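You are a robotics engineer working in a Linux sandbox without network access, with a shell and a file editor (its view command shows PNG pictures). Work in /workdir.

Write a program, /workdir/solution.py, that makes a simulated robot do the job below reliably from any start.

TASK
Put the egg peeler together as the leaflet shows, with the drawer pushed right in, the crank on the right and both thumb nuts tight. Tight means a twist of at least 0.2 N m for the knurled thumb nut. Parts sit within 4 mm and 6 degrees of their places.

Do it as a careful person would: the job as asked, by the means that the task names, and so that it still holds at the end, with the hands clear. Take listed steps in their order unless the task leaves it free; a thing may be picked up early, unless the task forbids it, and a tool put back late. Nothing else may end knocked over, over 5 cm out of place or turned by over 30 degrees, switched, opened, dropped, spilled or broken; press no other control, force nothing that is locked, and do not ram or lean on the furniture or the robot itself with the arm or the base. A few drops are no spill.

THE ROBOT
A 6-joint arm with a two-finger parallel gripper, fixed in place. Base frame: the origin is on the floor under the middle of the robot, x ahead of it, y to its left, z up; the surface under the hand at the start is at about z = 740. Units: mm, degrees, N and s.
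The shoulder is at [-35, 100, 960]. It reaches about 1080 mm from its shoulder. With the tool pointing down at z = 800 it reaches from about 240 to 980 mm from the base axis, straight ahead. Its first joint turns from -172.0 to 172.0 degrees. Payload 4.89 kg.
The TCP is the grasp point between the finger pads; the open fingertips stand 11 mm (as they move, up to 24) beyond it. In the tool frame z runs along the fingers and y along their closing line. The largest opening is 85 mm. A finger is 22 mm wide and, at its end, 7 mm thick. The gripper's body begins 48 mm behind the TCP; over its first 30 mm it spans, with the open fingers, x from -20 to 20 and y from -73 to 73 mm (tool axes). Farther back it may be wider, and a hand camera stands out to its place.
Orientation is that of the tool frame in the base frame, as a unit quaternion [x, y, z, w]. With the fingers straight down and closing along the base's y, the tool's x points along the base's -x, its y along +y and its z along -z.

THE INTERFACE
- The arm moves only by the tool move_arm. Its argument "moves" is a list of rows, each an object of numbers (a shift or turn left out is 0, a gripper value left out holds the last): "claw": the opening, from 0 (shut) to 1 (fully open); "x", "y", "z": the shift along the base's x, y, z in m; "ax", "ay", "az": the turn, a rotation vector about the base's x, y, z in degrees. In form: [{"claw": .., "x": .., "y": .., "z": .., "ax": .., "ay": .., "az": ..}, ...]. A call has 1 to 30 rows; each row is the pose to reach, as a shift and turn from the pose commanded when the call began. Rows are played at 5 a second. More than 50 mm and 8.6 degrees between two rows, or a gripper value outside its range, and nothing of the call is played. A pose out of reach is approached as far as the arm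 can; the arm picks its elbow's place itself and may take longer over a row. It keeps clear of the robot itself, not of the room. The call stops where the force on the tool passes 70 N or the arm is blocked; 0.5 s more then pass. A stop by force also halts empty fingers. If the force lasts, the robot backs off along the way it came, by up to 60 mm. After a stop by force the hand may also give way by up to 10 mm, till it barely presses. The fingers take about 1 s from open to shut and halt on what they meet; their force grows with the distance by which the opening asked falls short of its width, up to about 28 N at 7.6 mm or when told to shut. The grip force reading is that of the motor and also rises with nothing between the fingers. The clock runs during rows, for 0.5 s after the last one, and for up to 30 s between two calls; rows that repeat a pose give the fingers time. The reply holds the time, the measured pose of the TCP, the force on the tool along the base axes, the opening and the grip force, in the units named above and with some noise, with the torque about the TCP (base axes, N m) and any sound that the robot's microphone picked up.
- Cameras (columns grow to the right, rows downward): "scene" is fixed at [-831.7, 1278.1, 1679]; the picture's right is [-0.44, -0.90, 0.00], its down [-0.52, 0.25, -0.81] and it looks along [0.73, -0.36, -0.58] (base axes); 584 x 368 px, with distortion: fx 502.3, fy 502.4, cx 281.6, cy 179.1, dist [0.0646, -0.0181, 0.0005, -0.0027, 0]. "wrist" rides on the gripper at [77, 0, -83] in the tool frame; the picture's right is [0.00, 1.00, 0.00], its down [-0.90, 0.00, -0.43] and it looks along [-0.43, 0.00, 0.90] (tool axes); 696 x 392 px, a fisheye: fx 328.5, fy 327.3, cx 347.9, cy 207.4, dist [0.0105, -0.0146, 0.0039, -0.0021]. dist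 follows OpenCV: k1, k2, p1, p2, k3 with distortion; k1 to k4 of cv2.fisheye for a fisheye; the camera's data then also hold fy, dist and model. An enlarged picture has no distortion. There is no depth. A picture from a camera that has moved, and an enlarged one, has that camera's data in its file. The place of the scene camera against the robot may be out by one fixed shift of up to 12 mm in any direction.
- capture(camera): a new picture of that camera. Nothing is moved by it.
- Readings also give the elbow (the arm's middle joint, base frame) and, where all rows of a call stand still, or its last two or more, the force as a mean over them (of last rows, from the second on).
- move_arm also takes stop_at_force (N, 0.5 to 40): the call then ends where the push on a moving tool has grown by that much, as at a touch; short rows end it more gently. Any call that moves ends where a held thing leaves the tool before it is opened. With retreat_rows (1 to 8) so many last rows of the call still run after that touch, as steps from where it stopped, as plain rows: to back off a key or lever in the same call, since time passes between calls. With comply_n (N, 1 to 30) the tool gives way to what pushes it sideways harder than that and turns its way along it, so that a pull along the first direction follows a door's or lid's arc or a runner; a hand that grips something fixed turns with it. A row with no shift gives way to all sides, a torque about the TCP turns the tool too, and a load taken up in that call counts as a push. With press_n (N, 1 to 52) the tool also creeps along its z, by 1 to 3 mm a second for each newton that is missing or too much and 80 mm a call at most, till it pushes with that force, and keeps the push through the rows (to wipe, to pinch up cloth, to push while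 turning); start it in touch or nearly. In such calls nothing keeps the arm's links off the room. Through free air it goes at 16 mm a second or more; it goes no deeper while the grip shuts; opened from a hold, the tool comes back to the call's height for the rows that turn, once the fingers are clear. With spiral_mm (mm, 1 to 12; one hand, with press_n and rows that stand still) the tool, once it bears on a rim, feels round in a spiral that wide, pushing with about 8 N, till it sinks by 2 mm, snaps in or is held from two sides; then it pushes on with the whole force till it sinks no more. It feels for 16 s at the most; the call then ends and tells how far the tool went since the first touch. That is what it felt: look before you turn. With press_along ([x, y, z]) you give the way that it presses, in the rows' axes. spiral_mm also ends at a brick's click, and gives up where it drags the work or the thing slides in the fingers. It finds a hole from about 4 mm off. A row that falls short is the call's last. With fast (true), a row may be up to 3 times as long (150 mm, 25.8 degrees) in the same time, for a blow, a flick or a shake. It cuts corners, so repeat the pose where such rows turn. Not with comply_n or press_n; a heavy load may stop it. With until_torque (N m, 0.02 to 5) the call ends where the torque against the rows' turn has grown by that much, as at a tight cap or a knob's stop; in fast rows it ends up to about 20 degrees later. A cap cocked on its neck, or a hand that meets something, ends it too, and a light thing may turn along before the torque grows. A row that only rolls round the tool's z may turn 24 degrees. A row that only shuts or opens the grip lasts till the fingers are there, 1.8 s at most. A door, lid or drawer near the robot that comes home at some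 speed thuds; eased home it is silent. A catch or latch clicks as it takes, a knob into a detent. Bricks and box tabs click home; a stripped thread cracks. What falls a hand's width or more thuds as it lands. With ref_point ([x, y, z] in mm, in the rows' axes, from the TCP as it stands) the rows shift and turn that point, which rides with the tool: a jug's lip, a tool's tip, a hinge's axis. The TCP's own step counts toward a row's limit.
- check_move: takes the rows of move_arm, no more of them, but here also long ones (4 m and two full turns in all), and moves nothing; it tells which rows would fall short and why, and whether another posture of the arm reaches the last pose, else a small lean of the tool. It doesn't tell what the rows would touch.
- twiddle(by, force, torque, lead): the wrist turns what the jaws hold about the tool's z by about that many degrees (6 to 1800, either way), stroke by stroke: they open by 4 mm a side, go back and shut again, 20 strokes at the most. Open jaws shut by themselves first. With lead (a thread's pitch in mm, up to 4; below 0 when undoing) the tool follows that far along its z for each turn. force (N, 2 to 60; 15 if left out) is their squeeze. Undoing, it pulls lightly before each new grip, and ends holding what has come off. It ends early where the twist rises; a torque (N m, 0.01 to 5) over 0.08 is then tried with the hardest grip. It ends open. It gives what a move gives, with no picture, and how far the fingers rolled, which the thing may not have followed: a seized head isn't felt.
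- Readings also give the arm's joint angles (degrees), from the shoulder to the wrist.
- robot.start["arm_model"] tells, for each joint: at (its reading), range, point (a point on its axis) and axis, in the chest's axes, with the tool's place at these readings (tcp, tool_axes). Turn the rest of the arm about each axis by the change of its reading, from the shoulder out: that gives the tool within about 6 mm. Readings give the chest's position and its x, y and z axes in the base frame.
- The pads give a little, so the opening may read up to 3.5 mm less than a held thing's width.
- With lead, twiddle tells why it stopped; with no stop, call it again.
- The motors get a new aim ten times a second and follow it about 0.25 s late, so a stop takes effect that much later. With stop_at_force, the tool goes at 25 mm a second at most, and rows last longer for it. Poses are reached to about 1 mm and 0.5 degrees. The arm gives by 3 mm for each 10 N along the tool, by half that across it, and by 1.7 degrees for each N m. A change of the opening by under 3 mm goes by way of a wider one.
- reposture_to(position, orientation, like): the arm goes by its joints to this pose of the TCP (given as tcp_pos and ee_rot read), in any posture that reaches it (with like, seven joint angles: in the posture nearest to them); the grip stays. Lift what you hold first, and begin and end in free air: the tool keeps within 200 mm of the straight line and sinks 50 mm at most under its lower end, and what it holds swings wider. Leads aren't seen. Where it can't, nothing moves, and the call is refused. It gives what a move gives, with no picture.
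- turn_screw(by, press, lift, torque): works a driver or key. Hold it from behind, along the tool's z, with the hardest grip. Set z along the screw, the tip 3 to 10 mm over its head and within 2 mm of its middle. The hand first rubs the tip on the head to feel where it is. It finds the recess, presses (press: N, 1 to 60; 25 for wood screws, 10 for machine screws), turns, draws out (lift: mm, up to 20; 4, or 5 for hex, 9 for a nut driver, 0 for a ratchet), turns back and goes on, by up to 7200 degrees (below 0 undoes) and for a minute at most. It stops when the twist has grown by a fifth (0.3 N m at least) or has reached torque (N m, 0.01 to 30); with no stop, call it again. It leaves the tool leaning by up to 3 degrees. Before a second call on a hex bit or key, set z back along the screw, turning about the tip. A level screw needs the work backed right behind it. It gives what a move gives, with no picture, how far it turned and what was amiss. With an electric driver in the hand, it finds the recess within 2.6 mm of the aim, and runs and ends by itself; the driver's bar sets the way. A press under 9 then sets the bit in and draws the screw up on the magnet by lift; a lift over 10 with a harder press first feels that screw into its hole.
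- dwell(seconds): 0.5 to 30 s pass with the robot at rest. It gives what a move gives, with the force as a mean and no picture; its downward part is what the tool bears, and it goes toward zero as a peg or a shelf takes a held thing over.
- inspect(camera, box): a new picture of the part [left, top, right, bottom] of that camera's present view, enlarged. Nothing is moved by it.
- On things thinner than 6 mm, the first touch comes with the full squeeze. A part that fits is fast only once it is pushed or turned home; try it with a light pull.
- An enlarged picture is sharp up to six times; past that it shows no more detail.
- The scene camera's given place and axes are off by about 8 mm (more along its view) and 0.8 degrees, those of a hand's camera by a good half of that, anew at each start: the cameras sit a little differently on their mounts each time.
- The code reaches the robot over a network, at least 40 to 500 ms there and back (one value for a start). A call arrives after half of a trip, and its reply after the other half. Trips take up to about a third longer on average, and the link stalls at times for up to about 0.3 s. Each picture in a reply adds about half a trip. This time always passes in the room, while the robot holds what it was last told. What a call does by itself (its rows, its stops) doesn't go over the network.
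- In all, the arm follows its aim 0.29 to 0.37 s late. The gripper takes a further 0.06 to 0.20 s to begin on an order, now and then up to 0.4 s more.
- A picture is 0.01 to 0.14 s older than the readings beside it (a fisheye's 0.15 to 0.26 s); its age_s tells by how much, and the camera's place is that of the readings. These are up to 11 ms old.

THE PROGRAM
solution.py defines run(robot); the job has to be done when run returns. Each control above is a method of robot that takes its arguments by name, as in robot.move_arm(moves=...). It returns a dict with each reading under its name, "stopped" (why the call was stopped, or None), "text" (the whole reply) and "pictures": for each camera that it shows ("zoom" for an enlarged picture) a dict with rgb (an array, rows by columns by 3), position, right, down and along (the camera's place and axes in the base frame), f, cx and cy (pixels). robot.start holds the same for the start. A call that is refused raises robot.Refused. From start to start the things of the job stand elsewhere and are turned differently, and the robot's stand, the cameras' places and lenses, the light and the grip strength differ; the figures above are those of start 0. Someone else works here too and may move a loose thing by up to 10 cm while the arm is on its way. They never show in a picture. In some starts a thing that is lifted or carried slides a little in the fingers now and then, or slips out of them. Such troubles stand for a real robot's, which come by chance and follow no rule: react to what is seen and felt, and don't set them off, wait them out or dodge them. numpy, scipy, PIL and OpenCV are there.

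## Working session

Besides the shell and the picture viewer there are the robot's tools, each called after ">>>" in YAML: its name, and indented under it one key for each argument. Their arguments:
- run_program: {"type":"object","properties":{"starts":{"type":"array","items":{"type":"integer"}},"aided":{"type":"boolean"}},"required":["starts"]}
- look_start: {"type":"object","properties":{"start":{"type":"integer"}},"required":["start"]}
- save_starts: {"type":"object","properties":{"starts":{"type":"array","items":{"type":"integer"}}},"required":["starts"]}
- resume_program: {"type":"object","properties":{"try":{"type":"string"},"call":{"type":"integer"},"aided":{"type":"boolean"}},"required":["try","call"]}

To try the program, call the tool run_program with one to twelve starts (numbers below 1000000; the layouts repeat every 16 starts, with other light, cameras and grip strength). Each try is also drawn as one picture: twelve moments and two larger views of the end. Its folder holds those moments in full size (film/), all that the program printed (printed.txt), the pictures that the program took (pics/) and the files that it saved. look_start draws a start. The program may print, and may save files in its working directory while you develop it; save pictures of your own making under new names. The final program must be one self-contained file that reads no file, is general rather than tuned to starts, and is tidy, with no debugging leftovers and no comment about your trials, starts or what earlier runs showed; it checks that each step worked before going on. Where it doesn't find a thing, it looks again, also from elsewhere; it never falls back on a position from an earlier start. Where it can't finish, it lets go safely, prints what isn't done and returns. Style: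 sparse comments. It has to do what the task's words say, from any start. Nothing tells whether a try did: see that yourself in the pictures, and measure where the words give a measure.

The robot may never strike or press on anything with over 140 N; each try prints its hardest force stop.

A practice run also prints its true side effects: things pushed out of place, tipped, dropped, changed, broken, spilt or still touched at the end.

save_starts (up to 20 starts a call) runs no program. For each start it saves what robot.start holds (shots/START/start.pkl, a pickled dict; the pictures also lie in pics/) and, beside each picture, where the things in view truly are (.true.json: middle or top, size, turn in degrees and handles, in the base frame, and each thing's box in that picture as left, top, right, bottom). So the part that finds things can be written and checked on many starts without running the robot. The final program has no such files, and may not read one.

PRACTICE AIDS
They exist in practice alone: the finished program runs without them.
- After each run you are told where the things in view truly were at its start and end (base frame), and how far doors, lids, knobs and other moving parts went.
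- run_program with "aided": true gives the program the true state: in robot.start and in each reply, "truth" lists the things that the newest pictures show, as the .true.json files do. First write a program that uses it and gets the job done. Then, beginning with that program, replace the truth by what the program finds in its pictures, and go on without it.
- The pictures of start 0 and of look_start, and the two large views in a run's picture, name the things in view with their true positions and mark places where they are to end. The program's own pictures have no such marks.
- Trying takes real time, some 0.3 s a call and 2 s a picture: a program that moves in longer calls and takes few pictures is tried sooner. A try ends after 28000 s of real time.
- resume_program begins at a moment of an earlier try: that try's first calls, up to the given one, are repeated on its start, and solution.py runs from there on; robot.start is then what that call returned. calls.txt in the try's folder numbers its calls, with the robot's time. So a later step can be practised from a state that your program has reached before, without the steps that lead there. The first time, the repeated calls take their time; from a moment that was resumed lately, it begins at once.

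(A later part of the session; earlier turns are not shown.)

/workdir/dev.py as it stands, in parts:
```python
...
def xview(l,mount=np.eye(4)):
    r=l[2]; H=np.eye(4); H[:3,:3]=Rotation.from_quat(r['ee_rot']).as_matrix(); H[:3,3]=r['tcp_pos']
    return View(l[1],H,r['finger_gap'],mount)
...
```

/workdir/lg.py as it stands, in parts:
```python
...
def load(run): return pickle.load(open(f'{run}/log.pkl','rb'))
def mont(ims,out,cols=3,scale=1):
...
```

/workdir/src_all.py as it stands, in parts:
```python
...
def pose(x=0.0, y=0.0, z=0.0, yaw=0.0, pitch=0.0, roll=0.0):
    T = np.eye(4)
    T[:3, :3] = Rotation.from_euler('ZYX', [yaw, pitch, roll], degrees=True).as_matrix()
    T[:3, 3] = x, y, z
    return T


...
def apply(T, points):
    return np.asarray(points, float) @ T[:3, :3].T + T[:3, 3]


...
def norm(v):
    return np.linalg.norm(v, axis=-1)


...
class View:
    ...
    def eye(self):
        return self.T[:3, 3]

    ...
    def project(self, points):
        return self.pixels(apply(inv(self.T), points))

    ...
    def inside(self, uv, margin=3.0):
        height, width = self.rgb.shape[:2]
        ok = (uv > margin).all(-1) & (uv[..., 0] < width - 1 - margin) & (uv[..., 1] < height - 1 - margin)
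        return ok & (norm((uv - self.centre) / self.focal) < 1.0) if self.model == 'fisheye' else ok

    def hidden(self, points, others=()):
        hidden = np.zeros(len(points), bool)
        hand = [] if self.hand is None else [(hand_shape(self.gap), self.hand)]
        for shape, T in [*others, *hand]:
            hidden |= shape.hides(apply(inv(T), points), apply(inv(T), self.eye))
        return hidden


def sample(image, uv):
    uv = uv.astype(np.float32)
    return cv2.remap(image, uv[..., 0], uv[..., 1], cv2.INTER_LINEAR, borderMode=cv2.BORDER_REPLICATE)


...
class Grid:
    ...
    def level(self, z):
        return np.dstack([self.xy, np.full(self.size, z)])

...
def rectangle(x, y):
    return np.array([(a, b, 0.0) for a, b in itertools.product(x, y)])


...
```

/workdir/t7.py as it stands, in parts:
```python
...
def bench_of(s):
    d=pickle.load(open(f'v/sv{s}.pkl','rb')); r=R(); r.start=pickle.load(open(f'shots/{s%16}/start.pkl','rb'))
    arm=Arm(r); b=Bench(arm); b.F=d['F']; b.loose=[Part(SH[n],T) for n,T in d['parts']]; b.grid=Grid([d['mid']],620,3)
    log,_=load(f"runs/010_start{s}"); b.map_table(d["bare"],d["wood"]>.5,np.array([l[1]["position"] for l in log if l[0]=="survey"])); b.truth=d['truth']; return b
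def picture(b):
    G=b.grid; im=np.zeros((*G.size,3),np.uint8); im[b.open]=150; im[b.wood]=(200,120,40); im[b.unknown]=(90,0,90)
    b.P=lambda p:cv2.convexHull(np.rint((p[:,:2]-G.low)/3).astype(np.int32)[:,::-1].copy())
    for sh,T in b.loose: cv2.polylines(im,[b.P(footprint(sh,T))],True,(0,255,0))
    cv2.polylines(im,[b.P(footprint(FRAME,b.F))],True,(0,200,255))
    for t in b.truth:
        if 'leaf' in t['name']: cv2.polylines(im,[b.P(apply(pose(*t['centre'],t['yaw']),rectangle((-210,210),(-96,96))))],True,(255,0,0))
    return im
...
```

View /workdir/runs/014_start61/film.png

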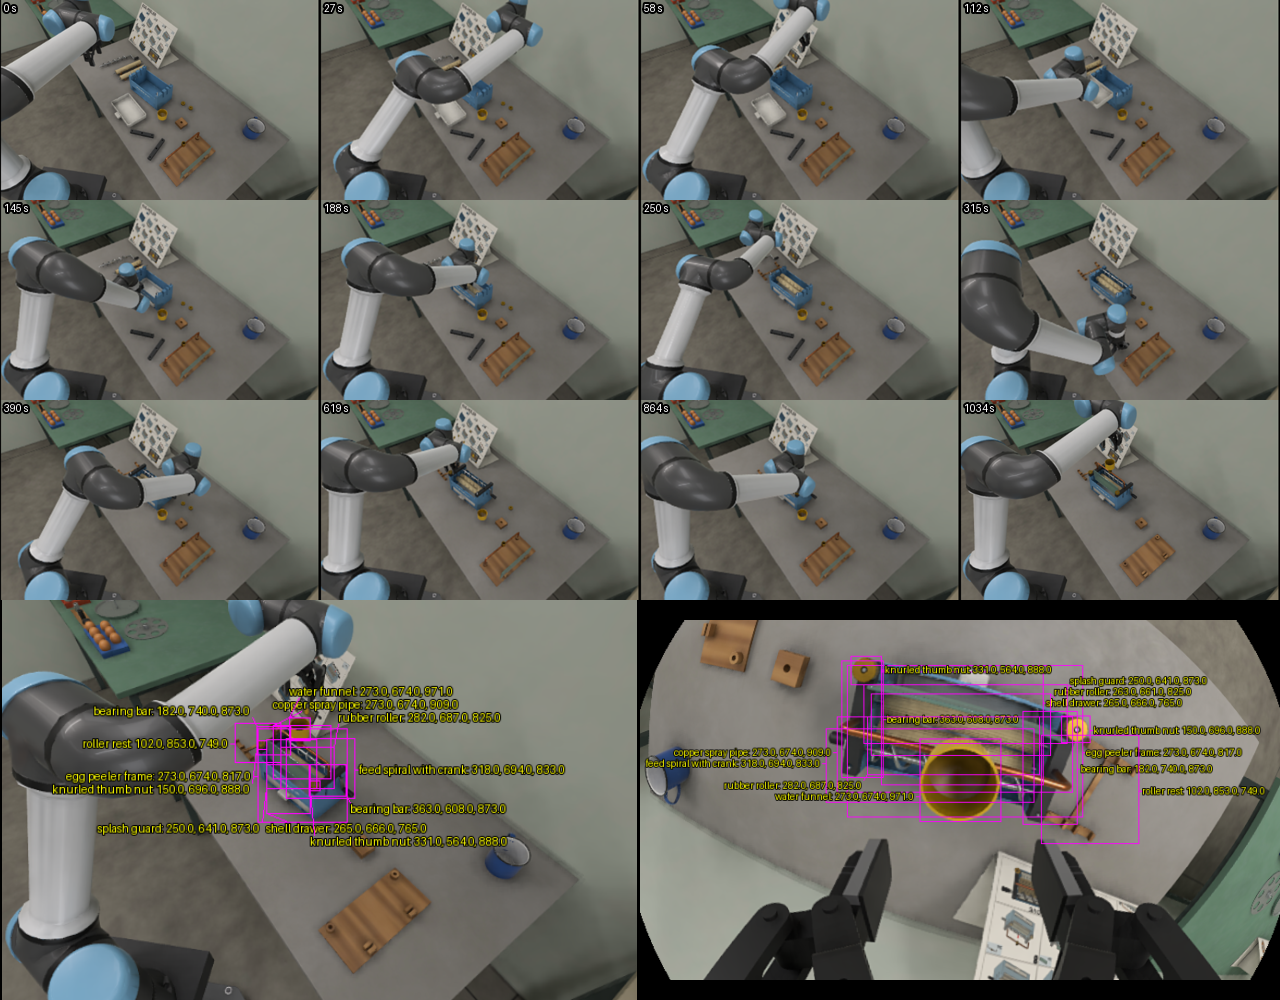

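```bash
cd /workdir; for s in 53 54 62; do echo == $s; awk '/STEP nut/{f=1} f' runs/014_start$s/log.txt | grep -v -E ' (spot|descend|grip|lifted|take|frame) ' | sed -E 's/t: [0-9.]+ \| tcp_pos.*chest axes: [^|]*\|//' | cut -c1-300; done
```

```text
== 53
 173  382.6 STEP nut [-112.0]
 181  398.8 held thumb nut <0.97 n62> [-0.65  0.01 -0.11  0.   -0.05  0.  ] <0.97 n62> [-1.85  0.01  1.01  0.   -4.14  0.  ] #25
 190  413.5 nut down [-0.79  0.55 -1.14 -0.    0.1   0.14] [0.5 0.6 0.3]
 191  436.0 SOUND thud
 195  441.4 confirm thumb nut <0.29 n92> [ 0.13 -1.08 -0.16 -0.07  0.08  0.  ] #27
 195  441.4 STEP nut [112.0]
 203  459.7 held thumb nut <0.94 n62> [-0.11  0.01  0.01  0.    0.24  0.  ] <0.97 n62> [ 0.01  0.01 -0.    0.   -1.06  0.  ] #29
 210  472.7 nut down [ 0.09  0.28 -8.88 -0.14 -0.19 -0.13] [-0.4 -0.8  0. ]
 211  539.4 twiddle [  -1.46   -0.22  -10.77   -0.77    0.14 -139.55]  fingers rolled: 1040.0 | strokes: 7
 212  603.6 twiddle [  -1.05    0.23  -12.87   -0.63    0.91 -149.7 ]  fingers rolled: 910.0 | strokes: 6
 213  641.6 STOPPED the twist at the wrist rose to the torque asked for
 213  641.6 twiddle [ -0.75   0.29 -13.69   0.27   1.01  -5.94]  fingers rolled: 251.0 | strokes: 4 | stopped: the twist at the wrist rose to the torque asked for
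 217  646.6 confirm thumb nut <0.98 n92> [-0.47 -1.08  0.9   0.21  0.24  0.  ] #31
 217  646.6 STEP guard []
 225  664.7 held splash guard <0.94 n46> [ 0.08 -0.   -0.   -0.    0.   -0.01] <0.93 n56> [  0.01  -0.01 -12.     0.01  -8.99  -0.02] #33
 232  675.7 settled [ 0.17 -0.11 34.32 -0.17  0.23 -0.07] 34.32
 234  681.2 sunk None 1.12 [ 0.37 -0.28  1.12 -0.34  0.04 -0.07] [0.5 0.1 1.8] [0.04, -0.02, 0.01]
 238  686.2 confirm splash guard <0.95 n178> [ 0.26  0.32 -0.24 -0.07  0.07 -0.16] #35
 238  686.2 STEP pipe []
 247  708.9 held spray pipe <0.83 n299> [-0.1   0.03 -0.68 -0.02  1.05 -0.25] <0.91 n297> [ 1.02  0.05 -2.17 -0.07  0.18 -0.27] #37
 261  730.2 settled [ 0.09  0.23 17.49  0.19  0.08  0.02] 17.49
 263  734.7 sunk None -1.41 [ 0.73  0.27 -1.41  0.19  0.08 -0.13] [-0.5 -0.5 -0.1] [-0.04, 0.01, -0.06]
 267  739.8 confirm spray pipe <0.74 n306> [ 0.54  0.9  -0.77  0.21  0.1  -0.  ] #39
 267  739.8 STEP funnel []
 275  760.7 held water funnel <0.54 n147> [-0.33  0.11 -0.15 -0.02 -0.3   0.  ] <0.92 n146> [ 1.19  0.04 -2.66 -0.17 -3.08 -0.  ] #41
 278  765.6 settled [ 0.05 -0.37 21.67  0.08  0.17  0.06] 21.67
 280  770.4 sunk stopped in row 6: th 2.57 [ 1.17 -0.13  2.57  0.08  0.17  0.06] [0.7 0.1 1.5] [-0.02, -0.02, -0.01]
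 284  775.7 confirm water funnel <0.92 n146> [ 0.48  0.57  2.5  -0.03 -0.49  0.  ] #43
== 54
 156  333.8 STEP nut [-112.0]
 164  349.7 held thumb nut <0.91 n60> [-0.39 -0.   -0.05  0.    0.26  0.  ] <0.92 n60> [ 1.86 -0.   -2.85  0.    4.09 -0.  ] #25
 168  356.4 nut down [ 0.32 -0.13 -1.73  0.15  0.26 -0.05] [ 0.1  0.5 -0.2]
 173  382.7 confirm thumb nut <0.29 n92> [ 0.82 -0.03 -0.38  0.02  0.06  0.  ] #27
 173  382.7 STEP nut [112.0]
 181  399.5 held thumb nut <0.89 n62> [-0.87 -0.01 -0.16 -0.   -0.12 -0.  ] <0.87 n62> [-2.02 -0.01  0.96 -0.   -2.85 -0.  ] #29
 190  413.2 nut down [-0.45  0.03 -2.1   0.31 -0.02  0.11] [-0.6 -0.1 -0.1]
 191  477.6 twiddle [  -0.19    0.86   -4.7     0.22    0.85 -150.74]  fingers rolled: 1050.0 | strokes: 7
 192  539.5 twiddle [  -0.17    0.54   -6.4     0.25    0.28 -150.75]  fingers rolled: 900.0 | strokes: 6
 193  607.4 STOPPED the twist at the wrist rose to the torque asked for
 193  607.4 twiddle [  -0.11   -0.07   -8.39    0.12   -0.5  -100.44]  fingers rolled: 469.0 | strokes: 8 | stopped: the twist at the wrist rose to the torque asked for
 197  611.9 confirm thumb nut <0.96 n92> [-0.55  0.03  1.33  0.21 -0.16  0.  ] #31
 197  611.9 STEP guard []
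 205  629.6 held splash guard <0.90 n48> [ 0.04 -0.   -0.03 -0.    0.18 -0.  ] <0.93 n49> [-0.95  0.01 -8.02  0.01 -2.94  0.01] #33
 209  635.6 settled [-0.3   0.07 33.97 -0.    0.1  -0.09] 33.97
 210  637.3 sunk stopped in row 5: th 33.07 [-0.44 -0.63 33.07 -0.    0.26  0.07] [0.  0.4 1.3] [-0.19, 0.06, 0.0]
 211  638.7 sunk more 32.97 [-0.2 -0.3  0.7]
 212  644.8 STOPPED stopped in row 2: it sank and bears again, or is held from two sides; the commanded pose is now the measured one
 212  644.8 spiral t: 644.8 | tcp_pos: [291.2, 728.2, 914.6] | ee_rot: [0.713, -0.701, 0.005, -0.005] | ft_force: [-0.3, -0.9, 0.6] | mean force: [0.17, -0.02, 2.58] | ft_torque: [0.01, -0.02, 0.03] | finger_gap: 4.1 | finger_force: 23.9 | joint angles: [62.5, 41.1, 0.0, 67.4, 108.9, 90.7, -28.5] | 
 213  646.1 sunk 3.58 [-0.3  0.4 -0.7]
 225  664.1 settled [-0.89 -0.92 35.27 -0.   -0.06 -0.09] 35.27
 226  665.9 sunk stopped in row 6: th 32.77 [-1.19 -0.23 32.77 -0.08  0.02 -0.09] [0.3 0.4 0.1] [-0.11, -0.01, 0.0]
 227  667.3 sunk more 32.77 [ 0.6 -0.2 -0.3]
 228  673.1 STOPPED stopped in row 2: it sank and bears again, or is held from two sides; the commanded pose is now the measured one
 228  673.1 spiral t: 673.1 | tcp_pos: [292.0, 726.8, 914.6] | ee_rot: [0.714, -0.7, -0.01, -0.011] | ft_force: [1.0, -0.1, -0.9] | mean force: [0.09, 0.35, 2.29] | ft_torque: [0.01, 0.01, -0.01] | finger_gap: 4.1 | finger_force: 23.1 | joint angles: [61.9, 40.2, 0.0, 69.3, 111.1, 89.3, -29.1] | elb
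 229  674.3 sunk 3.59 [ 0.2 -0.3  0.6]
 235  683.9 settled [ 0.    0.24 34.67 -0.16  0.1  -0.09] 34.67
 237  689.3 sunk stopped in row 11: t 3.47 [ 1.11  0.14  3.47 -0.09 -0.63 -0.09] [ 0.  -0.8  0.8] [-0.09, 0.03, -0.01]
 238  690.8 sunk more 3.47 [-0.2 -1.   2. ]
 240  694.3 TROUBLE the splash guard does not go in
== 62
 197  406.0 STEP nut [-112.0]
 205  422.2 held thumb nut <0.82 n62> [-0.8  -0.   -0.13 -0.   -0.   -0.  ] <0.92 n62> [-3.07 -0.02  1.83  0.   -2.94  0.  ] #25
 217  441.1 nut down [ 0.65 -2.22 -3.22 -0.27  0.08  0.16] [ 0.9 -0.1 -0.5]
 222  467.9 confirm thumb nut <0.36 n92> [ 0.32 -0.77 -0.08  0.02  0.01 -0.  ] #27
 222  467.9 STEP nut [112.0]
 230  484.1 held thumb nut <0.95 n62> [-0.68  0.   -0.14  0.   -0.36  0.  ] <0.96 n62> [ 1.85 -0.03 -3.79 -0.    4.04  0.  ] #29
 233  489.2 nut down [-0.36  0.6  -1.78  0.14  0.1  -0.  ] [-0.1  0.3 -0.3]
 234  510.8 SOUND thud
 238  516.1 confirm thumb nut <0.26 n92> [ 0.6  -0.42 -0.4   0.03  0.04  0.  ] #31
 238  516.1 STEP guard []
 246  533.8 held splash guard <0.82 n84> [ 0.07  0.01 -0.02  0.13  0.14  0.01] <0.83 n85> [-1.99 -0.02 -8.95  0.12 -2.97 -0.01] #33
 256  548.5 settled [-0.38  0.1  34.52  0.04  0.37 -0.22] 34.52
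 257  550.5 sunk stopped in row 6: th 30.23 [ 0.13  1.22 30.23 -0.1   0.68 -0.11] [ 0.1  1.  -0.1] [0.02, 0.04, 0.03]
 258  552.1 sunk more 29.22 [-0.8  0.6  0.5]
 259  558.6 STOPPED stopped in row 2: it sank and bears again, or is held from two sides; the commanded pose is now the measured one
 259  558.6 spiral t: 558.6 | tcp_pos: [296.8, 676.7, 920.1] | ee_rot: [0.912, -0.402, 0.07, 0.034] | ft_force: [-0.3, 0.2, 0.0] | mean force: [-0.97, 1.21, 3.3] | ft_torque: [-0.03, -0.04, 0.0] | finger_gap: 4.3 | finger_force: 27.3 | joint angles: [62.7, 37.1, 0.0, 72.9, 106.5, 98.2, -69.5] | elbo
 260  560.1 sunk 8.03 [ 0.5 -0.7 -0.7]
 272  578.3 settled [-1.15 -0.37 35.5  -0.05 -0.3   0.04] 35.50
 274  582.8 sunk stopped in row 5: th 19.80 [ 0.36 -0.79 19.8   0.01 -0.15  0.04] [-0.2  0.9 -1.4] [-0.02, 0.02, -0.01]
 275  584.5 sunk more 18.02 [-0.3  0.7 -0.5]
 278  589.3 settled [-0.08 -0.16 35.41  0.12 -0.1   0.04] 35.41
 280  594.0 sunk stopped in row 5: th 17.81 [ 0.01 -0.71 17.81  0.07  0.01  0.04] [-0.8 -0.5  0.1] [-0.02, 0.01, 0.0]
 281  595.6 sunk more 16.82 [-0.8  0.9  1.2]
 283  598.9 TROUBLE the splash guard does not go in
```

```bash
cd /workdir; for s in 57 60; do echo == $s; awk '/STEP nut/{f=1} f' runs/014_start$s/log.txt | grep -v -E ' (spot|descend|grip|lifted|take|frame) ' | sed -E 's/t: [0-9.]+ \| tcp_pos.*(chest axes: [^|]*\||elbow.*)//' | cut -c1-200; done; grep twiddle runs/014_start53/log.txt | head -1 | cut -c1-1500;  grep -h -A1 'nut down' runs/014_start54/log.txt | head -2 | cut -c1-900; grep -n twiddle runs/014_start53/calls.txt | head -3
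```

```text
== 57
 171  345.7 STEP nut [-112.0]
 179  361.1 held thumb nut <0.97 n62> [ 0.13 -0.03  0.06 -0.    0.45 -0.  ] <0.94 n62> [ 1.92 -0.02 -2.01 -0.    3.9   0.  ] #25
 182  367.2 nut down [ 0.4   0.69 -8.5   0.13  0.07  0.02] [-0.1  0.1 -0.6]
 183  431.6 twiddle [   0.1     0.64  -11.4     0.86   -0.67 -160.35] 
 184  494.6 twiddle [   1.46    0.59  -13.5     0.91   -1.13 -160.34] 
 185  528.9 STOPPED the twist at the wrist rose to the torque asked for
 185  528.9 twiddle [ -0.96   0.52 -13.8   -0.52   0.64 -18.33] 
 189  533.2 confirm thumb nut <0.98 n92> [ 0.03 -0.67  0.94  0.02  0.24  0.  ] #27
 189  533.2 STEP nut [112.0]
 197  548.8 held thumb nut <0.94 n62> [-0.05 -0.03 -0.01 -0.    0.01 -0.  ] <0.96 n62> [-0.06 -0.02 -0.05 -0.   -0.95 -0.  ] #29
 202  557.6 nut down [ 0.73  0.51 -8.83  0.04 -0.04  0.01] [0.3 0.1 0.4]
 203  621.4 twiddle [  -1.37    0.12  -10.92   -0.92   -0.83 -159.86] 
 204  683.2 twiddle [  -0.67    0.57  -13.92   -1.26    0.5  -159.54] 
 205  719.7 STOPPED the twist at the wrist rose to the torque asked for
 205  719.7 twiddle [  0.43   0.61 -13.84   0.27   0.76  -8.1 ] 
 209  724.6 confirm thumb nut <0.98 n92> [ 0.1  -0.36  0.97  0.19 -0.05 -0.  ] #31
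 209  724.6 STEP guard []
 217  741.2 held splash guard <0.96 n46> [ 0.14 -0.    0.01 -0.   -0.01  0.  ] <0.98 n42> [-7.03  0.02 10.2   0.01  3.22  0.02] #33
 223  749.6 settled [ 0.36  0.13 35.6  -0.16  0.08  0.1 ] 35.60
 225  755.0 sunk stopped in row 10: t 3.40 [ 0.02  0.38  3.4  -0.11 -0.02  0.1 ] [ 1.  -0.4  0.1] [0.06, -0.02, -0.01]
 226  756.4 sunk more 3.40 [-0.2  0.  -0.4]
 230  762.8 settled [-0.17  0.22 35.1  -0.16  0.08  0.1 ] 35.10
 231  764.9 sunk stopped in row 7: th 31.60 [-0.55  0.03 31.6  -0.12  0.24  0.1 ] [ 0.5 -0.1  0.7] [-0.11, -0.05, 0.04]
 232  766.8 sunk more 27.50 [ 0.2 -0.4 -1.6]
 233  770.8 STOPPED stopped in row 2: it sank and bears again, or is held from two sides; the commanded pose is now the measured one
 233  770.8 spiral 
 234  772.0 sunk 16.70 [0.3 0.6 0.5]
 239  779.3 settled [-0.04 -0.34 36.8  -0.18  0.34  0.1 ] 36.80
 241  785.2 sunk None -2.20 [ 0.55 -0.26 -2.2  -0.07  0.4   0.1 ] [-1.9  2.2  3.5] [-0.28, -0.13, 0.0]
 245  790.1 confirm splash guard <0.66 n176> [-0.01  0.31  0.15  0.24  0.02  0.3 ] #35
 245  790.1 STEP pipe []
 254  810.3 held spray pipe <0.90 n298> [ 0.35 -0.07  0.01 -0.02  0.37  0.05] <0.90 n298> [ 0.66 -0.08 -0.36  0.01  0.04  0.06] #37
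 264  823.9 settled [-0.1  -0.38 19.43  0.25 -0.03  0.  ] 19.43
 266  828.3 sunk None -0.17 [-0.24  0.54 -0.17  0.25 -0.03 -0.11] [ 0.3 -0.8  0.2] [-0.04, 0.01, 0.0]
 270  833.0 confirm spray pipe <0.86 n307> [ 0.31  0.81 -0.6   0.2  -0.12 -0.04] #39
 270  833.0 STEP funnel []
 272  838.6 TROUBLE the water funnel is not where it was
 298  880.5 follow <0.83 n1168> [-0.04 -0.19  0.    0.    0.    0.05]
 298  880.5 loose []
 318  912.4 loose []
 338  945.0 loose []
 338  945.0 STEP funnel []
 338  945.0 TROUBLE no water funnel is to be seen
 364  996.0 follow <0.84 n1191> [ 0.31  0.1   0.    0.    0.   -0.01]
 364  996.0 loose []
 384 1026.9 loose []
 404 1059.3 loose []
 404 1059.3 STEP funnel []
 404 1059.3 TROUBLE no water funnel is to be seen
 430 1109.4 follow <0.80 n1186> [-0.21  0.05  0.    0.    0.    0.05]
 430 1109.4 loose []
 450 1139.4 loose []
 470 1169.3 loose []
== 60
 164  329.5 STEP nut [-112.0]
 172  347.5 held thumb nut <0.81 n60> [-0.6   0.   -0.13 -0.   -0.29  0.  ] <0.90 n60> [-4.19 -0.01  2.88  0.   -2.78  0.  ] #25
 178  357.5 nut down [ 0.17  0.55 -9.15 -0.02 -0.04  0.08] [ 0.6  0.1 -1.3]
 179  421.8 twiddle [  -1.3    -0.03  -12.16    0.93   -0.81 -149.69] 
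 180  484.0 twiddle [  -1.33    0.03  -15.16    0.31   -0.34 -149.69] 
 181  518.8 STOPPED the twist at the wrist rose to the torque asked for
 181  518.8 twiddle [  0.06   0.48 -16.34  -0.18  -0.64   6.66] 
 185  523.2 confirm thumb nut <0.98 n92> [-0.19 -0.27  0.63 -0.01  0.2   0.  ] #27
 185  523.2 STEP nut [112.0]
 193  537.6 held thumb nut <0.96 n62> [-0.3   0.01 -0.01  0.    0.45  0.  ] <0.96 n62> [-0.37  0.01  0.06  0.    0.43  0.  ] #29
 198  544.9 nut down [-0.57 -0.24 -2.14  0.02  0.03 -0.03] [0.  0.1 0.6]
 203  571.4 confirm thumb nut <0.24 n92> [ 0.16  0.1  -0.28 -0.04 -0.03 -0.  ] #31
 203  571.4 STEP guard []
 211  587.8 held splash guard <0.98 n75> [ 0.21  0.02 -0.02  0.01  0.08  0.03] <0.97 n73> [ 0.1   0.03 -6.06  0.02 -5.89  0.02] #33
 215  593.2 settled [-0.05  0.04 34.37  0.03 -0.18  0.12] 34.37
 216  595.1 sunk stopped in row 6: th 32.37 [-0.49 -0.08 32.37 -0.06  0.03  0.12] [-0.2  0.4  0.5] [-0.05, -0.09, -0.01]
 217  596.4 sunk more 32.37 [-0.5 -0.5  0.6]
 218  600.6 STOPPED stopped in row 2: it sank and bears again, or is held from two sides; the commanded pose is now the measured one
 218  600.6 spiral 
 219  601.9 sunk 18.35 [-1.7  1.4 -1.1]
 231  617.8 settled [ 0.49 -0.67 39.17 -0.12 -0.12  0.12] 39.17
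 232  618.9 sunk stopped in row 3: th 39.27 [ 0.65 -0.82 39.27  0.03 -0.18  0.12] [ 0.2 -0.4  1. ] [0.02, 0.0, 0.0]
 233  620.2 sunk more 39.27 [-0.2  0.   0.3]
 234  625.8 STOPPED stopped in row 2: it sank and bears again, or is held from two sides; the commanded pose is now the measured one
 234  625.8 spiral 
 235  627.0 sunk 17.25 [ 0.2 -0.9  2.2]
 246  641.8 settled [-0.44 -0.06 35.86 -0.19  0.35 -0.13] 35.86
 247  643.8 sunk stopped in row 7: th 31.75 [-0.99  0.4  31.75 -0.06  0.65 -0.13] [ 2.2 -2.9  0.2] [-0.19, -0.15, 0.0]
 248  649.3 sunk more -0.94 [-2.2  1.2  2.1]
 252  653.8 confirm splash guard <0.68 n176> [ 0.01  0.09  0.09 -0.07  0.02  0.46] #35
 252  653.8 STEP pipe []
 261  674.0 held spray pipe <0.50 n298> [-0.01  0.   -0.09  0.14  0.31  0.14] <0.96 n297> [-2.06  0.01  0.54 -0.11  6.94 -0.07] #37
 269  684.5 settled [ 0.15  0.04 18.35  0.16  0.1  -0.08] 18.35
 271  688.3 sunk stopped in row 4: th 6.76 [-0.53  1.43  6.76  0.26  0.06 -0.09] [ 0.  -0.4  0.4] [0.03, 0.0, -0.01]
 272  689.6 sunk more 6.75 [0.3 1.2 0. ]
 275  693.8 settled [-0.02 -0.14 19.55  0.22 -0.05 -0.09] 19.55
 277  697.9 sunk stopped in row 4: th 6.65 [ 0.51  0.38  6.65  0.16  0.1  -0.08] [1.2 0.4 0. ] [0.03, -0.07, -0.01]
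 278  699.2 sunk more 6.65 [-0.1  0.3  1. ]
 290  715.0 settled [-0.    0.04 18.56  0.23 -0.3  -0.11] 18.56
 292  718.9 sunk stopped in row 4: th 6.77 [-0.09  1.14  6.77  0.38 -0.24 -0.11] [0.6 0.4 0.1] [0.05, 0.02, 0.0]
 293  720.2 sunk more 6.77 [ 0.   0.8 -0.5]
 295  723.0 TROUBLE the spray pipe does not go in
 191  436.0 twiddle [-1.08  0.45 -3.03 -0.17 -0.08 20.25] t: 436.0 | tcp_pos: [188.7, 789.5, 918.6] | ee_rot: [0.755, -0.656, 0.0, -0.002] | ft_force: [-0.5, 0.1, 0.8] | mean force: [-0.06, 0.35, 1.29] | ft_torque: [0.0, 0.0, -0.03] | finger_gap: 0.0 | finger_force: 30.6 | joint angles: [71.2, 46.3, 0.0, 57.4, 103.9, 90.2, -26.9] | elbow: [153.3, 291.2, 1252.8] | chest position: [-0.0, 0.0, 960.2] | chest axes: [[1.0, 0.0, 0.0], [0.0, 1.0, 0.0], [0.0, 0.0, 1.0]] | heard: thud | fingers rolled: 160.0 | strokes: 2 | stopped: the grip shut on nothing
 168  356.4 nut down [ 0.32 -0.13 -1.73  0.15  0.26 -0.05] [ 0.1  0.5 -0.2]
 169  377.4 STOPPED the grip shut on nothing
191:191 436.0 s twiddle
211:211 539.4 s twiddle
212:212 603.6 s twiddle
```

```bash
cd /workdir; for s in 53 54 57 60 62; do echo == $s; awk '/STEP nut/{exit} 1' runs/014_start$s/log.txt | grep -E ' (held|sunk|spiral|TROUBLE|STOPPED|SOUND|confirm|drawer pushed)' | sed -E 's/t: [0-9.]+ \| tcp_pos.*(chest axes: [^|]*\||elbow.*)//; s/stopped in row [0-9]+: t?h?/S/; s/e force on the tool.*tool got//; s/ +/ /g' | cut -c1-125; done
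```

```text
== 53
 31 57.3 loose [('water funnel', [482.8, 670.9, 742.1, -0.0]), ('shell drawer', [190.5, 619.9, 739.2, -43.3]), ('rubber rolle
 39 103.2 held shell drawer <0.78 n145> [ 0.43 -0.12 0.14 -0.14 0.58 -0.12] <0.76 n145> [ 0.37 -0.13 0.46 -0.19 1.1 -0.07] #1
 50 137.5 drawer pushed S
 52 140.8 confirm shell drawer <0.75 n138> [-0.55 -0.22 0.08 -0.1 0.32 -0.16] #3
 60 161.2 held rubber roller <0.95 n127> [-0.01 0.09 0.09 -0. -0.07 -0.01] <0.95 n127> [-0.01 0.09 0.09 -0. -0.07 -0.01] #5
 67 175.0 sunk S 11.66 [ 0.19 -0.9 11.66 -0.13 0.18 -0.06] [-0.1 0. -2.5] [-0.01, 0.01, 0.01]
 68 176.5 sunk more 9.16 [-0.4 0.6 -1.5]
 77 195.2 sunk S 0.26 [ 0.58 -0.69 0.26 -0.09 0.08 -0.06] [-0.4 -0.1 -2.5] [0.01, 0.03, -0.01]
 81 200.2 confirm rubber roller <0.96 n211> [-0.88 -0.41 -0.21 -0. 0.48 -0.03] #7
 89 222.4 held rubber roller <0.91 n149> [-0.02 0.08 1.08 -0. -0.39 0.11] <0.91 n149> [-0.01 0.08 1.17 -0. -0.43 0.11] #9
 98 238.5 sunk None -1.66 [ 0.1 -0.36 -1.66 0.17 -0. 0.06] [ 0.1 0.9 -1.6] [0.04, 0.01, 0.01]
 102 243.6 confirm rubber roller <0.96 n231> [-0.33 -0.29 0.25 -0. 0.36 0.02] #11
 102 243.6 STEP spiral []
 102 243.6 take feed spiral 1.41 [52.25 7.97 8.08] [-42.23 8. -0.01] [25. 0. 0.]
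 104 250.1 spot feed spiral <0.54 n439> [ 0.93 -0.93 -0. -0.53 -0. 0.59] #12
 110 266.7 held feed spiral <0.59 n347> [ 0.64 0.14 -0.13 0.17 -0.36 -0.29] <0.57 n333> [ 9.82 0.14 -8.18 0.82 4.33 -0.36] #1
 116 278.1 sunk S 11.11 [ 0.56 0.18 11.11 0. -0.16 -0.03] [ 1.2 0.8 -1.9] [0.06, -0.01, 0.16]
 117 281.0 sunk more 1.33 [2.5 2.3 0.3]
 121 286.5 confirm feed spiral <0.38 n392> [-0.86 0.2 0.38 -0.2 -0.38 0.04] #15
 129 305.1 held bearing bar <0.97 n145> [ 0.07 0.02 -0.39 0.01 -0.6 0.01] <0.98 n144> [ 0.25 0.02 -0.8 0.01 -0.53 0.01] #17
 143 327.3 sunk S 28.78 [-0.27 -0.6 28.71 -0.1 0.07 -0.13] [-0.5 1.2 0. ] [0.02, 0.04, -0.06]
 144 332.3 sunk more 1.64 [-1.6 5.3 -1. ]
 148 337.7 confirm bearing bar <0.95 n220> [-0.14 -0.62 0.37 -1.1 -0.06 0.1 ] #19
 156 355.0 held bearing bar <0.98 n152> [ 0.2 0.04 -0.38 0.02 -0.72 -0. ] <0.98 n152> [ 0.42 0.03 -0.8 0.02 -0.61 0. ] #21
 169 377.6 sunk None -0.08 [ 0.12 -0.67 0.17 0.07 -0.26 0.03] [ 0.3 -0.2 1.1] [0.09, -0.07, -0.01]
 173 382.6 confirm bearing bar <0.96 n176> [-0. -0.59 0.22 0.02 -0.1 0.04] #23
== 54
 31 55.1 loose [('water funnel', [440.8, 516.1, 741.4, 0.0]), ('shell drawer', [41.7, 604.9, 739.5, 137.7]), ('rubber roller'
 40 108.0 held shell drawer <0.63 n142> [ 0.76 -0.1 0.2 -0.14 -0.04 -0.09] <0.68 n144> [ 0.39 -0.04 1.75 0.08 3.2 0.09] #1
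 51 140.3 drawer pushed S
 53 143.3 confirm shell drawer <0.79 n150> [-0.63 -0.49 0.74 -0.12 -0.04 -0.03] #3
 61 161.1 held rubber roller <0.97 n130> [0.04 0.03 0.66 0. 0.32 0.01] <0.97 n130> [0.04 0.03 0.66 0. 0.32 0.01] #5
 73 181.7 sunk S 0.68 [ 0.23 0.29 0.68 -0.01 0.26 0.05] [-1. 0.3 -2.1] [-0.01, 0.04, -0.02]
 77 186.4 confirm rubber roller <0.94 n210> [-0.3 0.18 0.85 0. 0.03 0.15] #7
 85 204.9 held rubber roller <0.84 n133> [ 0.52 0.03 -0.26 0. -0.59 0.04] <0.83 n133> [ 0.59 0.02 -0.08 -0. -0.68 0.03] #9
 95 221.2 sunk None -1.43 [-0.31 0.89 -1.43 -0. -0.02 0.03] [ 0. -0.6 -1.6] [-0.01, -0.01, -0.02]
 99 226.1 confirm rubber roller <0.93 n213> [ 0.35 -0.03 0.94 0. 0.27 -0.13] #11
 99 226.1 STEP spiral []
 99 226.1 take feed spiral 0.76 [-146.55 0.06 -8.01] [91.07 -0. 0.01] [25. 0. 0.]
 101 232.8 spot feed spiral <0.52 n463> [1.35 2.04 0. 2.21 0.01 0.29] #12
 107 249.2 held feed spiral <0.62 n338> [ 0.16 -0.34 -0.75 -1.59 0.1 0. ] <0.59 n312> [ 0.25 -0.12 -9.93 -0.85 -4.88 0.14] #1
 120 269.1 sunk S 3.55 [ 0.37 -0.06 3.55 -0.04 0. -0.09] [-0.5 -0.2 -0.8] [0.13, 0.03, 0.02]
 124 273.9 confirm feed spiral <0.28 n461> [-0.03 0.12 0.71 0.07 0.06 -0.03] #15
 132 291.1 held bearing bar <0.94 n152> [ 0.46 -0.02 -0.26 -0.01 -0.55 0.03] <0.97 n151> [ 0.85 -0. -1. 0. -0.15 0.02] #17
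 136 299.8 sunk None -0.08 [ 0.55 -0.21 0.01 0.24 -0.1 0.05] [-0.9 -0.2 1.1] [-0.04, -0.13, -0.01]
 140 304.7 confirm bearing bar <0.92 n205> [ 0.76 -0.11 0.61 0.56 -0.08 0.09] #19
 148 320.1 held bearing bar <0.95 n150> [ 0.57 -0.02 -0.18 -0.01 -0.45 0.01] <0.95 n149> [ 0.87 -0.01 -0.75 -0. -0.13 -0. ] #
 152 328.9 sunk None -0.07 [ 0.13 0.3 0.12 0.12 -0.2 -0.05] [ 0.1 -0.1 1.5] [0.01, -0.14, -0.03]
 156 333.8 confirm bearing bar <0.96 n181> [ 0.83 0.17 0.26 -0.02 -0.07 -0.16] #23
== 57
 31 53.0 loose [('water funnel', [452.8, 638.7, 739.1, -0.0]), ('shell drawer', [188.2, 638.5, 739.3, -51.4]), ('rubber rolle
 39 97.9 held shell drawer <0.80 n152> [ 0.28 -0.19 -0.39 -0.29 -0.01 -0.09] <0.74 n150> [ 0.21 -0.14 0.6 0.01 1.9 -0.07] #1
 50 129.4 drawer pushed S
 52 132.3 confirm shell drawer <0.78 n148> [-0.78 -0.56 0.43 -0.13 -0.1 0.08] #3
 60 149.2 held rubber roller <0.95 n123> [ 0.69 -0.04 0.22 0. 0.1 0. ] <0.95 n123> [ 0.72 -0.05 0.43 0. 0.24 0.01] #5
 68 161.7 sunk S 28.90 [ 0.31 -0.2 28.9 -0.1 0.27 0. ] [-0.1 -0.1 -2.1] [-0.04, -0.01, 0.06]
 69 163.7 sunk more 21.50 [-0.3 -0.1 -3.1]
 74 171.8 sunk S 35.00 [-0.28 0.65 35. -0.14 0.11 0. ] [ 1.5 1. -2.8] [-0.03, 0.03, 0.01]
 75 177.7 sunk more 0.30 [ 0.2 -0.1 -2. ]
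 79 182.4 confirm rubber roller <0.97 n209> [ 0.07 -0.64 -0.12 -0. 0.26 0.01] #7
 87 201.7 held rubber roller <0.91 n127> [ 0.35 -0.08 0.33 -0. 0.15 -0.04] <0.92 n127> [ 0.33 -0.08 0.24 -0. 0.12 -0.04] #9
 102 224.1 sunk None -1.91 [-0.48 0.47 -1.91 0.06 0.13 0.25] [ 0.6 -0.3 -1.1] [0.0, -0.04, -0.01]
 106 228.8 confirm rubber roller <0.95 n214> [ 0.72 0.28 0.66 0. -0.05 0.02] #11
 106 228.8 STEP spiral []
 106 228.8 take feed spiral 1.69 [59.4 7.74 15.14] [-57.58 7.99 -3.03] [25. 0. 0.]
 108 234.8 spot feed spiral <0.53 n436> [-0.57 -0.89 -0. 2. 0.01 0.57] #12
 115 252.1 held feed spiral <0.60 n350> [-0.18 0.01 -0.14 0.19 -0.19 0.14] <0.56 n338> [ 9.7 -0.16 -10.83 0.23 4.98 0. ] #13
 119 259.9 sunk S 1.32 [ 0.26 -0.97 1.17 0.35 -0.26 -0.09] [0. 0.2 0.3] [0.02, -0.03, -0.01]
 123 264.4 confirm feed spiral <0.31 n399> [-0. 0.16 0.05 0.04 -0.15 0.36] #15
 131 282.5 held bearing bar <0.96 n164> [ 0.66 -0.09 -0.12 -0.03 -0.34 0.01] <0.96 n166> [ 0.88 -0.08 -0.5 -0.03 -0.16 0.01] 
 142 300.0 sunk None -0.30 [-0.1 0.08 -0.13 0.37 -0.17 0.02] [ 0. -0.2 3.7] [-0.08, 0.07, -0.03]
 146 304.6 confirm bearing bar <0.94 n176> [ 0.12 -0.27 0.39 -0.01 -0.15 0.06] #19
 154 321.0 held bearing bar <0.95 n121> [ 0.56 -0.09 -0.1 -0.02 -0.21 -0.05] <0.96 n121> [ 0.84 -0.07 -0.64 -0.01 0.18 -0.05]
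 167 341.1 sunk None 0.15 [-0.95 -0.1 0.15 0.23 -0.01 0.15] [0.2 1. 1.2] [0.07, -0.11, 0.03]
 171 345.7 confirm bearing bar <0.96 n175> [-0.44 -0.17 0.48 0.03 -0.23 -0.04] #23
== 60
 31 50.4 loose [('water funnel', [517.1, 661.1, 739.0, -0.0]), ('shell drawer', [236.6, 529.4, 739.4, -50.6]), ('rubber rolle
 39 95.3 held shell drawer <0.60 n153> [ 0.22 -0.06 0.08 0.12 -0.01 -0.06] <0.60 n153> [ 0.22 -0.06 0.08 0.12 -0.01 -0.06] #1
 50 126.5 drawer pushed S
 52 129.4 confirm shell drawer <0.75 n149> [ 0.9 -0.11 -0.39 -0.24 -0.29 0.24] #3
 60 147.4 held rubber roller <0.97 n132> [ 0.25 0.1 0.38 0. 0.51 -0.06] <0.97 n132> [ 0.25 0.1 0.38 0. 0.51 -0.06] #5
 66 159.0 sunk S 0.53 [ 0.2 0.43 0.53 0.07 0.09 -0.14] [ 0.7 -0.3 -2.3] [-0.03, 0.0, 0.02]
 70 163.4 confirm rubber roller <0.94 n210> [-0.38 0.24 -0.04 -0. 0.1 0.02] #7
 78 183.7 held rubber roller <0.89 n139> [ 0.36 0.07 1.25 0. -0.19 0.01] <0.89 n139> [ 0.36 0.07 1.25 0. -0.19 0.01] #9
 91 201.8 sunk S 13.81 [ 0.19 0.04 13.81 0.34 0.32 0.15] [ 0.3 -0.5 -2.6] [0.03, -0.02, 0.01]
 92 204.9 sunk more -1.19 [ 0.1 -0.6 -2. ]
 96 209.5 confirm rubber roller <0.95 n214> [-1.51 0.06 0.07 0. 0.16 -0.2 ] #11
 96 209.5 STEP spiral []
 96 209.5 take feed spiral 1.77 [68.47 16. 1.05] [-45.07 15.97 3.12] [25. 0. 0.]
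 98 215.3 spot feed spiral <0.54 n441> [-0.46 1.09 -0. -1.26 -0. 0.13] #12
 104 230.9 held feed spiral <0.59 n397> [ 0.57 0.01 0.77 0.43 0.07 -0.06] <0.60 n401> [ 0.02 0.08 2.02 -1.18 -0.17 0.35] #13
 108 237.9 sunk S 11.55 [ 0.29 1.62 11.44 0.1 -0.08 0.24] [-0.1 -0.6 -1.7] [-0.02, 0.07, -0.1]
 109 239.3 sunk more 9.35 [ 0.1 0.3 -2.3]
 114 247.6 sunk S 1.82 [ 0.47 -0.06 1.85 0.14 -0.18 0.26] [ 0. 0.3 -0.1] [-0.07, -0.05, 0.01]
 118 251.9 confirm feed spiral <0.38 n380> [-1.2 0.05 0.4 0.06 -0.36 0.34] #15
 126 270.0 held bearing bar <0.97 n147> [ 1.06 0.05 0.35 0.03 0.04 -0.02] <0.97 n147> [ 0.98 0.05 0.55 0.02 -0.07 -0.02] #17
 140 290.8 sunk None 0.46 [-0.56 -0.06 0.36 0.35 0.1 0.02] [-0.6 1.1 2.5] [-0.16, 0.08, 0.01]
 144 295.2 confirm bearing bar <0.96 n179> [0.49 0.01 0.2 0.16 0.05 0.06] #19
 152 311.6 held bearing bar <0.96 n168> [ 1.27 0.05 0.28 0.09 -0.01 0.04] <0.97 n166> [ 0.98 0.05 0.79 0.1 -0.16 0.04] #21
 160 324.7 sunk None 0.26 [-0.33 -0.43 0.31 0.16 -0.05 0.02] [-0.3 0.1 4.2] [-0.02, 0.0, 0.03]
 164 329.5 confirm bearing bar <0.95 n187> [ 0.19 -0.2 0.34 -0.01 -0.11 -0. ] #23
== 62
 31 56.7 loose [('water funnel', [366.1, 358.8, 738.2, -0.0]), ('shell drawer', [177.3, 569.1, 740.0, -49.6]), ('rubber rolle
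 39 102.4 held shell drawer <0.65 n105> [ 0.18 -0. 0.21 0.04 -0.15 -0.07] <0.69 n112> [-0.25 -0.05 1.31 0.37 0.96 -0.07] #1
 50 135.3 drawer pushed S
 52 138.3 confirm shell drawer <0.71 n132> [ 0.2 -0.09 -0.49 -0.36 0.13 -0.36] #3
 60 156.0 held rubber roller <0.95 n130> [ 0.04 0.02 0.27 0. 0.11 -0.04] <0.95 n130> [ 0.04 0.02 0.27 0. 0.11 -0.04] #5
 77 182.2 sunk S 37.57 [ 0.33 -0.32 37.57 -0.12 -0.1 -0.02] [-0.4 -0.5 -0.9] [0.03, 0.03, 0.07]
 78 185.9 sunk more 20.17 [-0.9 -1.3 -2. ]
 86 201.8 sunk S 0.47 [ 0.23 0.01 0.47 -0.17 0. -0.06] [-1.5 0.6 1.5] [-0.28, -0.26, -0.08]
 90 206.7 confirm rubber roller <0.94 n202> [ 0.06 0.42 -0.05 -0. 0.43 -0.11] #7
 98 225.5 held rubber roller <0.90 n143> [ 0.24 -0.02 0.66 -0. -0.09 -0.05] <0.90 n143> [ 0.24 -0.02 0.66 -0. -0.09 -0.05] #9
 103 235.2 sunk None -2.59 [-1.3 0.46 -2.59 0.22 0.17 -0.01] [ 1.2 -0.1 -2. ] [0.01, 0.0, 0.05]
 107 240.3 confirm rubber roller <0.94 n209> [ 1.48 -0.68 0.71 0. 0.15 0.03] #11
 107 240.3 STEP spiral []
 107 240.3 take feed spiral 0.76 [33.01 0.06 8.02] [-47.08 -0. -0. ] [25. 0. 0.]
 109 246.4 spot feed spiral <0.55 n432> [-1.18 0.69 0. -0.17 0. 0.1 ] #12
 115 262.0 held feed spiral <0.53 n324> [ 0.18 0.09 1.02 -0.66 -0.7 -0.31] <0.56 n322> [ 0.28 0.08 -1.66 -0.14 -8.17 0.09] #1
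 136 294.9 sunk S 2.20 [ 0.55 -0.03 2.2 0.33 -0.32 0.1 ] [ 0.4 -0.3 -0.4] [0.13, 0.08, 0.02]
 140 300.4 confirm feed spiral <0.37 n388> [-0.32 0.24 -1.07 -0.13 -0.11 0.16] #15
 149 324.1 held bearing bar <0.98 n157> [-0.19 -0.03 -0.33 -0.01 -0.46 -0.02] <0.98 n154> [ 0.18 -0.04 -1.19 -0.02 0.11 -0.02
 162 344.8 sunk S 17.18 [ 1.1 -0.06 16.92 0.07 0.26 -0.09] [-1.1 -0.2 -0.2] [0.0, 0.0, 0.02]
 163 346.9 sunk more 9.88 [ 1.1 -0.3 -0.2]
 168 357.4 sunk None -0.63 [ 0.05 -0.01 -0.27 -0.18 -0.37 -0.09] [0.1 0. 2.5] [0.11, -0.05, 0.03]
 172 362.4 confirm bearing bar <0.96 n178> [-0.05 -0.12 0.07 -0.02 -0.13 -0.13] #19
 180 379.3 held bearing bar <0.97 n169> [-0.5 -0.04 -0.29 -0.04 -0.52 -0.01] <0.98 n168> [-0.02 -0.05 -1.04 -0.07 -0.28 -0.03
 193 401.0 sunk None -0.58 [ 1.46 0.63 -0.22 0.14 -0.37 0.08] [ 0.8 -1.2 2.9] [0.07, -0.16, -0.08]
 197 406.0 confirm bearing bar <0.93 n186> [ 0.19 0.74 0.43 -0.12 -0.14 0.07] #23
```

```bash
cd /workdir; cat t3.py | head -40; cat > t9.py <<'EOF'
from t7 import *
ims=[]
for s in (36,40,42):
    b=bench_of(s); d=pickle.load(open(f'v/sv{s}.pkl','rb'))
    log,_=load(f"runs/010_start{s}")
    views=[xview(l,d.get('mount',np.eye(4))) for l in log if l[0]=='survey']
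    pts=b.grid.level(b.table); tot=1e-6; acc=0
    for v in views:
        uv=v.project(pts); w=v.inside(uv)*(400/norm(pts-v.eye))**8*(~v.hidden(pts.reshape(-1,3)).reshape(pts.shape[:2]))
        acc=acc+sample(v.rgb.astype(np.float32),uv)*w[...,None]; tot=tot+w
    top=(acc/tot[...,None]).astype(np.uint8)
    im=picture(b)
    bare=np.dstack([d['bare']*200]*3).astype(np.uint8)
    for t in b.truth:
        if 'leaf' in t['name']:
            for q in (top,bare): cv2.polylines(q,[b.P(apply(pose(*t['centre'],t['yaw']),rectangle((-210,210),(-96,96))))],True,(255,0,0))
    ims+=[top[::-1,::-1],bare[::-1,::-1],im[::-1,::-1]]
mont(ims,'v/a.png',3)
EOF
python t9.py
```

```text
from dev import *
import multiprocessing as mp
cv2.setNumThreads(1)
key={FUNNEL:'water funnel',DRAWER:'drawer',ROLLER:'rubber roller',PIPE:'pipe',GUARD:'guard',BAR:'bar',SPIRAL:'spiral',NUT:'nut'}
def tpose(shape,t):
    T=pose(*t['centre'][:2],740,t['yaw'])
    if shape is DRAWER: return T@pose(0,11)
    if shape is BAR: return T@pose(yaw=90)
    if shape is SPIRAL: return T@pose(-25,19.5)
    return T
def one(s):
    log,tr=load(glob.glob('runs/010_start%d'%s)[-1])
    V=[xview(l) for l in log if l[0]=='survey']; C=[xview(l) for l in log if l[0]=='calib']
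    t0=time.time()
    f=[t for t in tr if 'frame' in t['name']][0]; FT=pose(*f['centre'][:2],740,f['yaw'])
    mid=FT[:3,3]+[-30,-60,0]
    G=Grid([mid],620,3); r=Survey(V,740,mid).frame(G)
    fit=calibrate(r,[C[i] for i in (2,1,4,3,0)],V); F=fit.T
    o=f'{s} {untwist(inv(FT)@r)[[0,1,5]].round(0)} {fit.support:.2f} '
    S=Survey(V,F[2,3],mid)
    S.mask(apply(F,list(itertools.product((-121,121),(-65,65),(0,125)))))
    r=norm(G.xy-[60,0]); allowed=(r>330)&(r<1200)&~G.hull(apply(F,rectangle((-124,124),(-68,68))))
    rec={}; orig=S.find
    def spy(kind,*a):
        rec[kind.shape]=orig(kind,*a); return rec[kind.shape]
    S.find=spy
    parts=S.parts([k.shape for k in KINDS.values() for _ in range(k.count)],G,allowed,[(FRAME,F)])
    for shape,kind in KINDS.items():
        TT=[tpose(shape,t) for t in tr if key[shape] in t['name']]
        good,bad={},[0]
        for f in rec[shape]:
            d=[norm((f.T-T)[:2,3]) for T in TT]; i=int(np.argmin(d))
            if d[i]<4 and (not kind.period or abs(wrap((heading(f.T)-heading(TT[i]))*(1 if shape is DRAWER else 360/kind.period)))<8): good[i]=max(good.get(i,0),f.merit)
            elif d[i]>(60 if kind.period else 20) or f is rec[shape][0]: bad.append(f.merit)
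        o+=f"{shape.name[-5:]} "+','.join('%2d'%(100*good.get(i,0)) for i in range(len(TT)))+'/%2d '%(100*max(bad))
    S=Survey(V,F[2,3],mid)
    bare=S.bare(G); wood=S.share(G.level(F[2,3]+12),WOOD)
    pickle.dump(dict(F=F,parts=[(sh.name,T) for sh,T in parts],bare=bare,wood=wood,mid=mid,truth=tr,mount=fit.mount),open(f'v/sv{s}.pkl','wb'))
    return o+'%d %.0fs'%(len(parts),time.time()-t0)
if __name__=='__main__':
```

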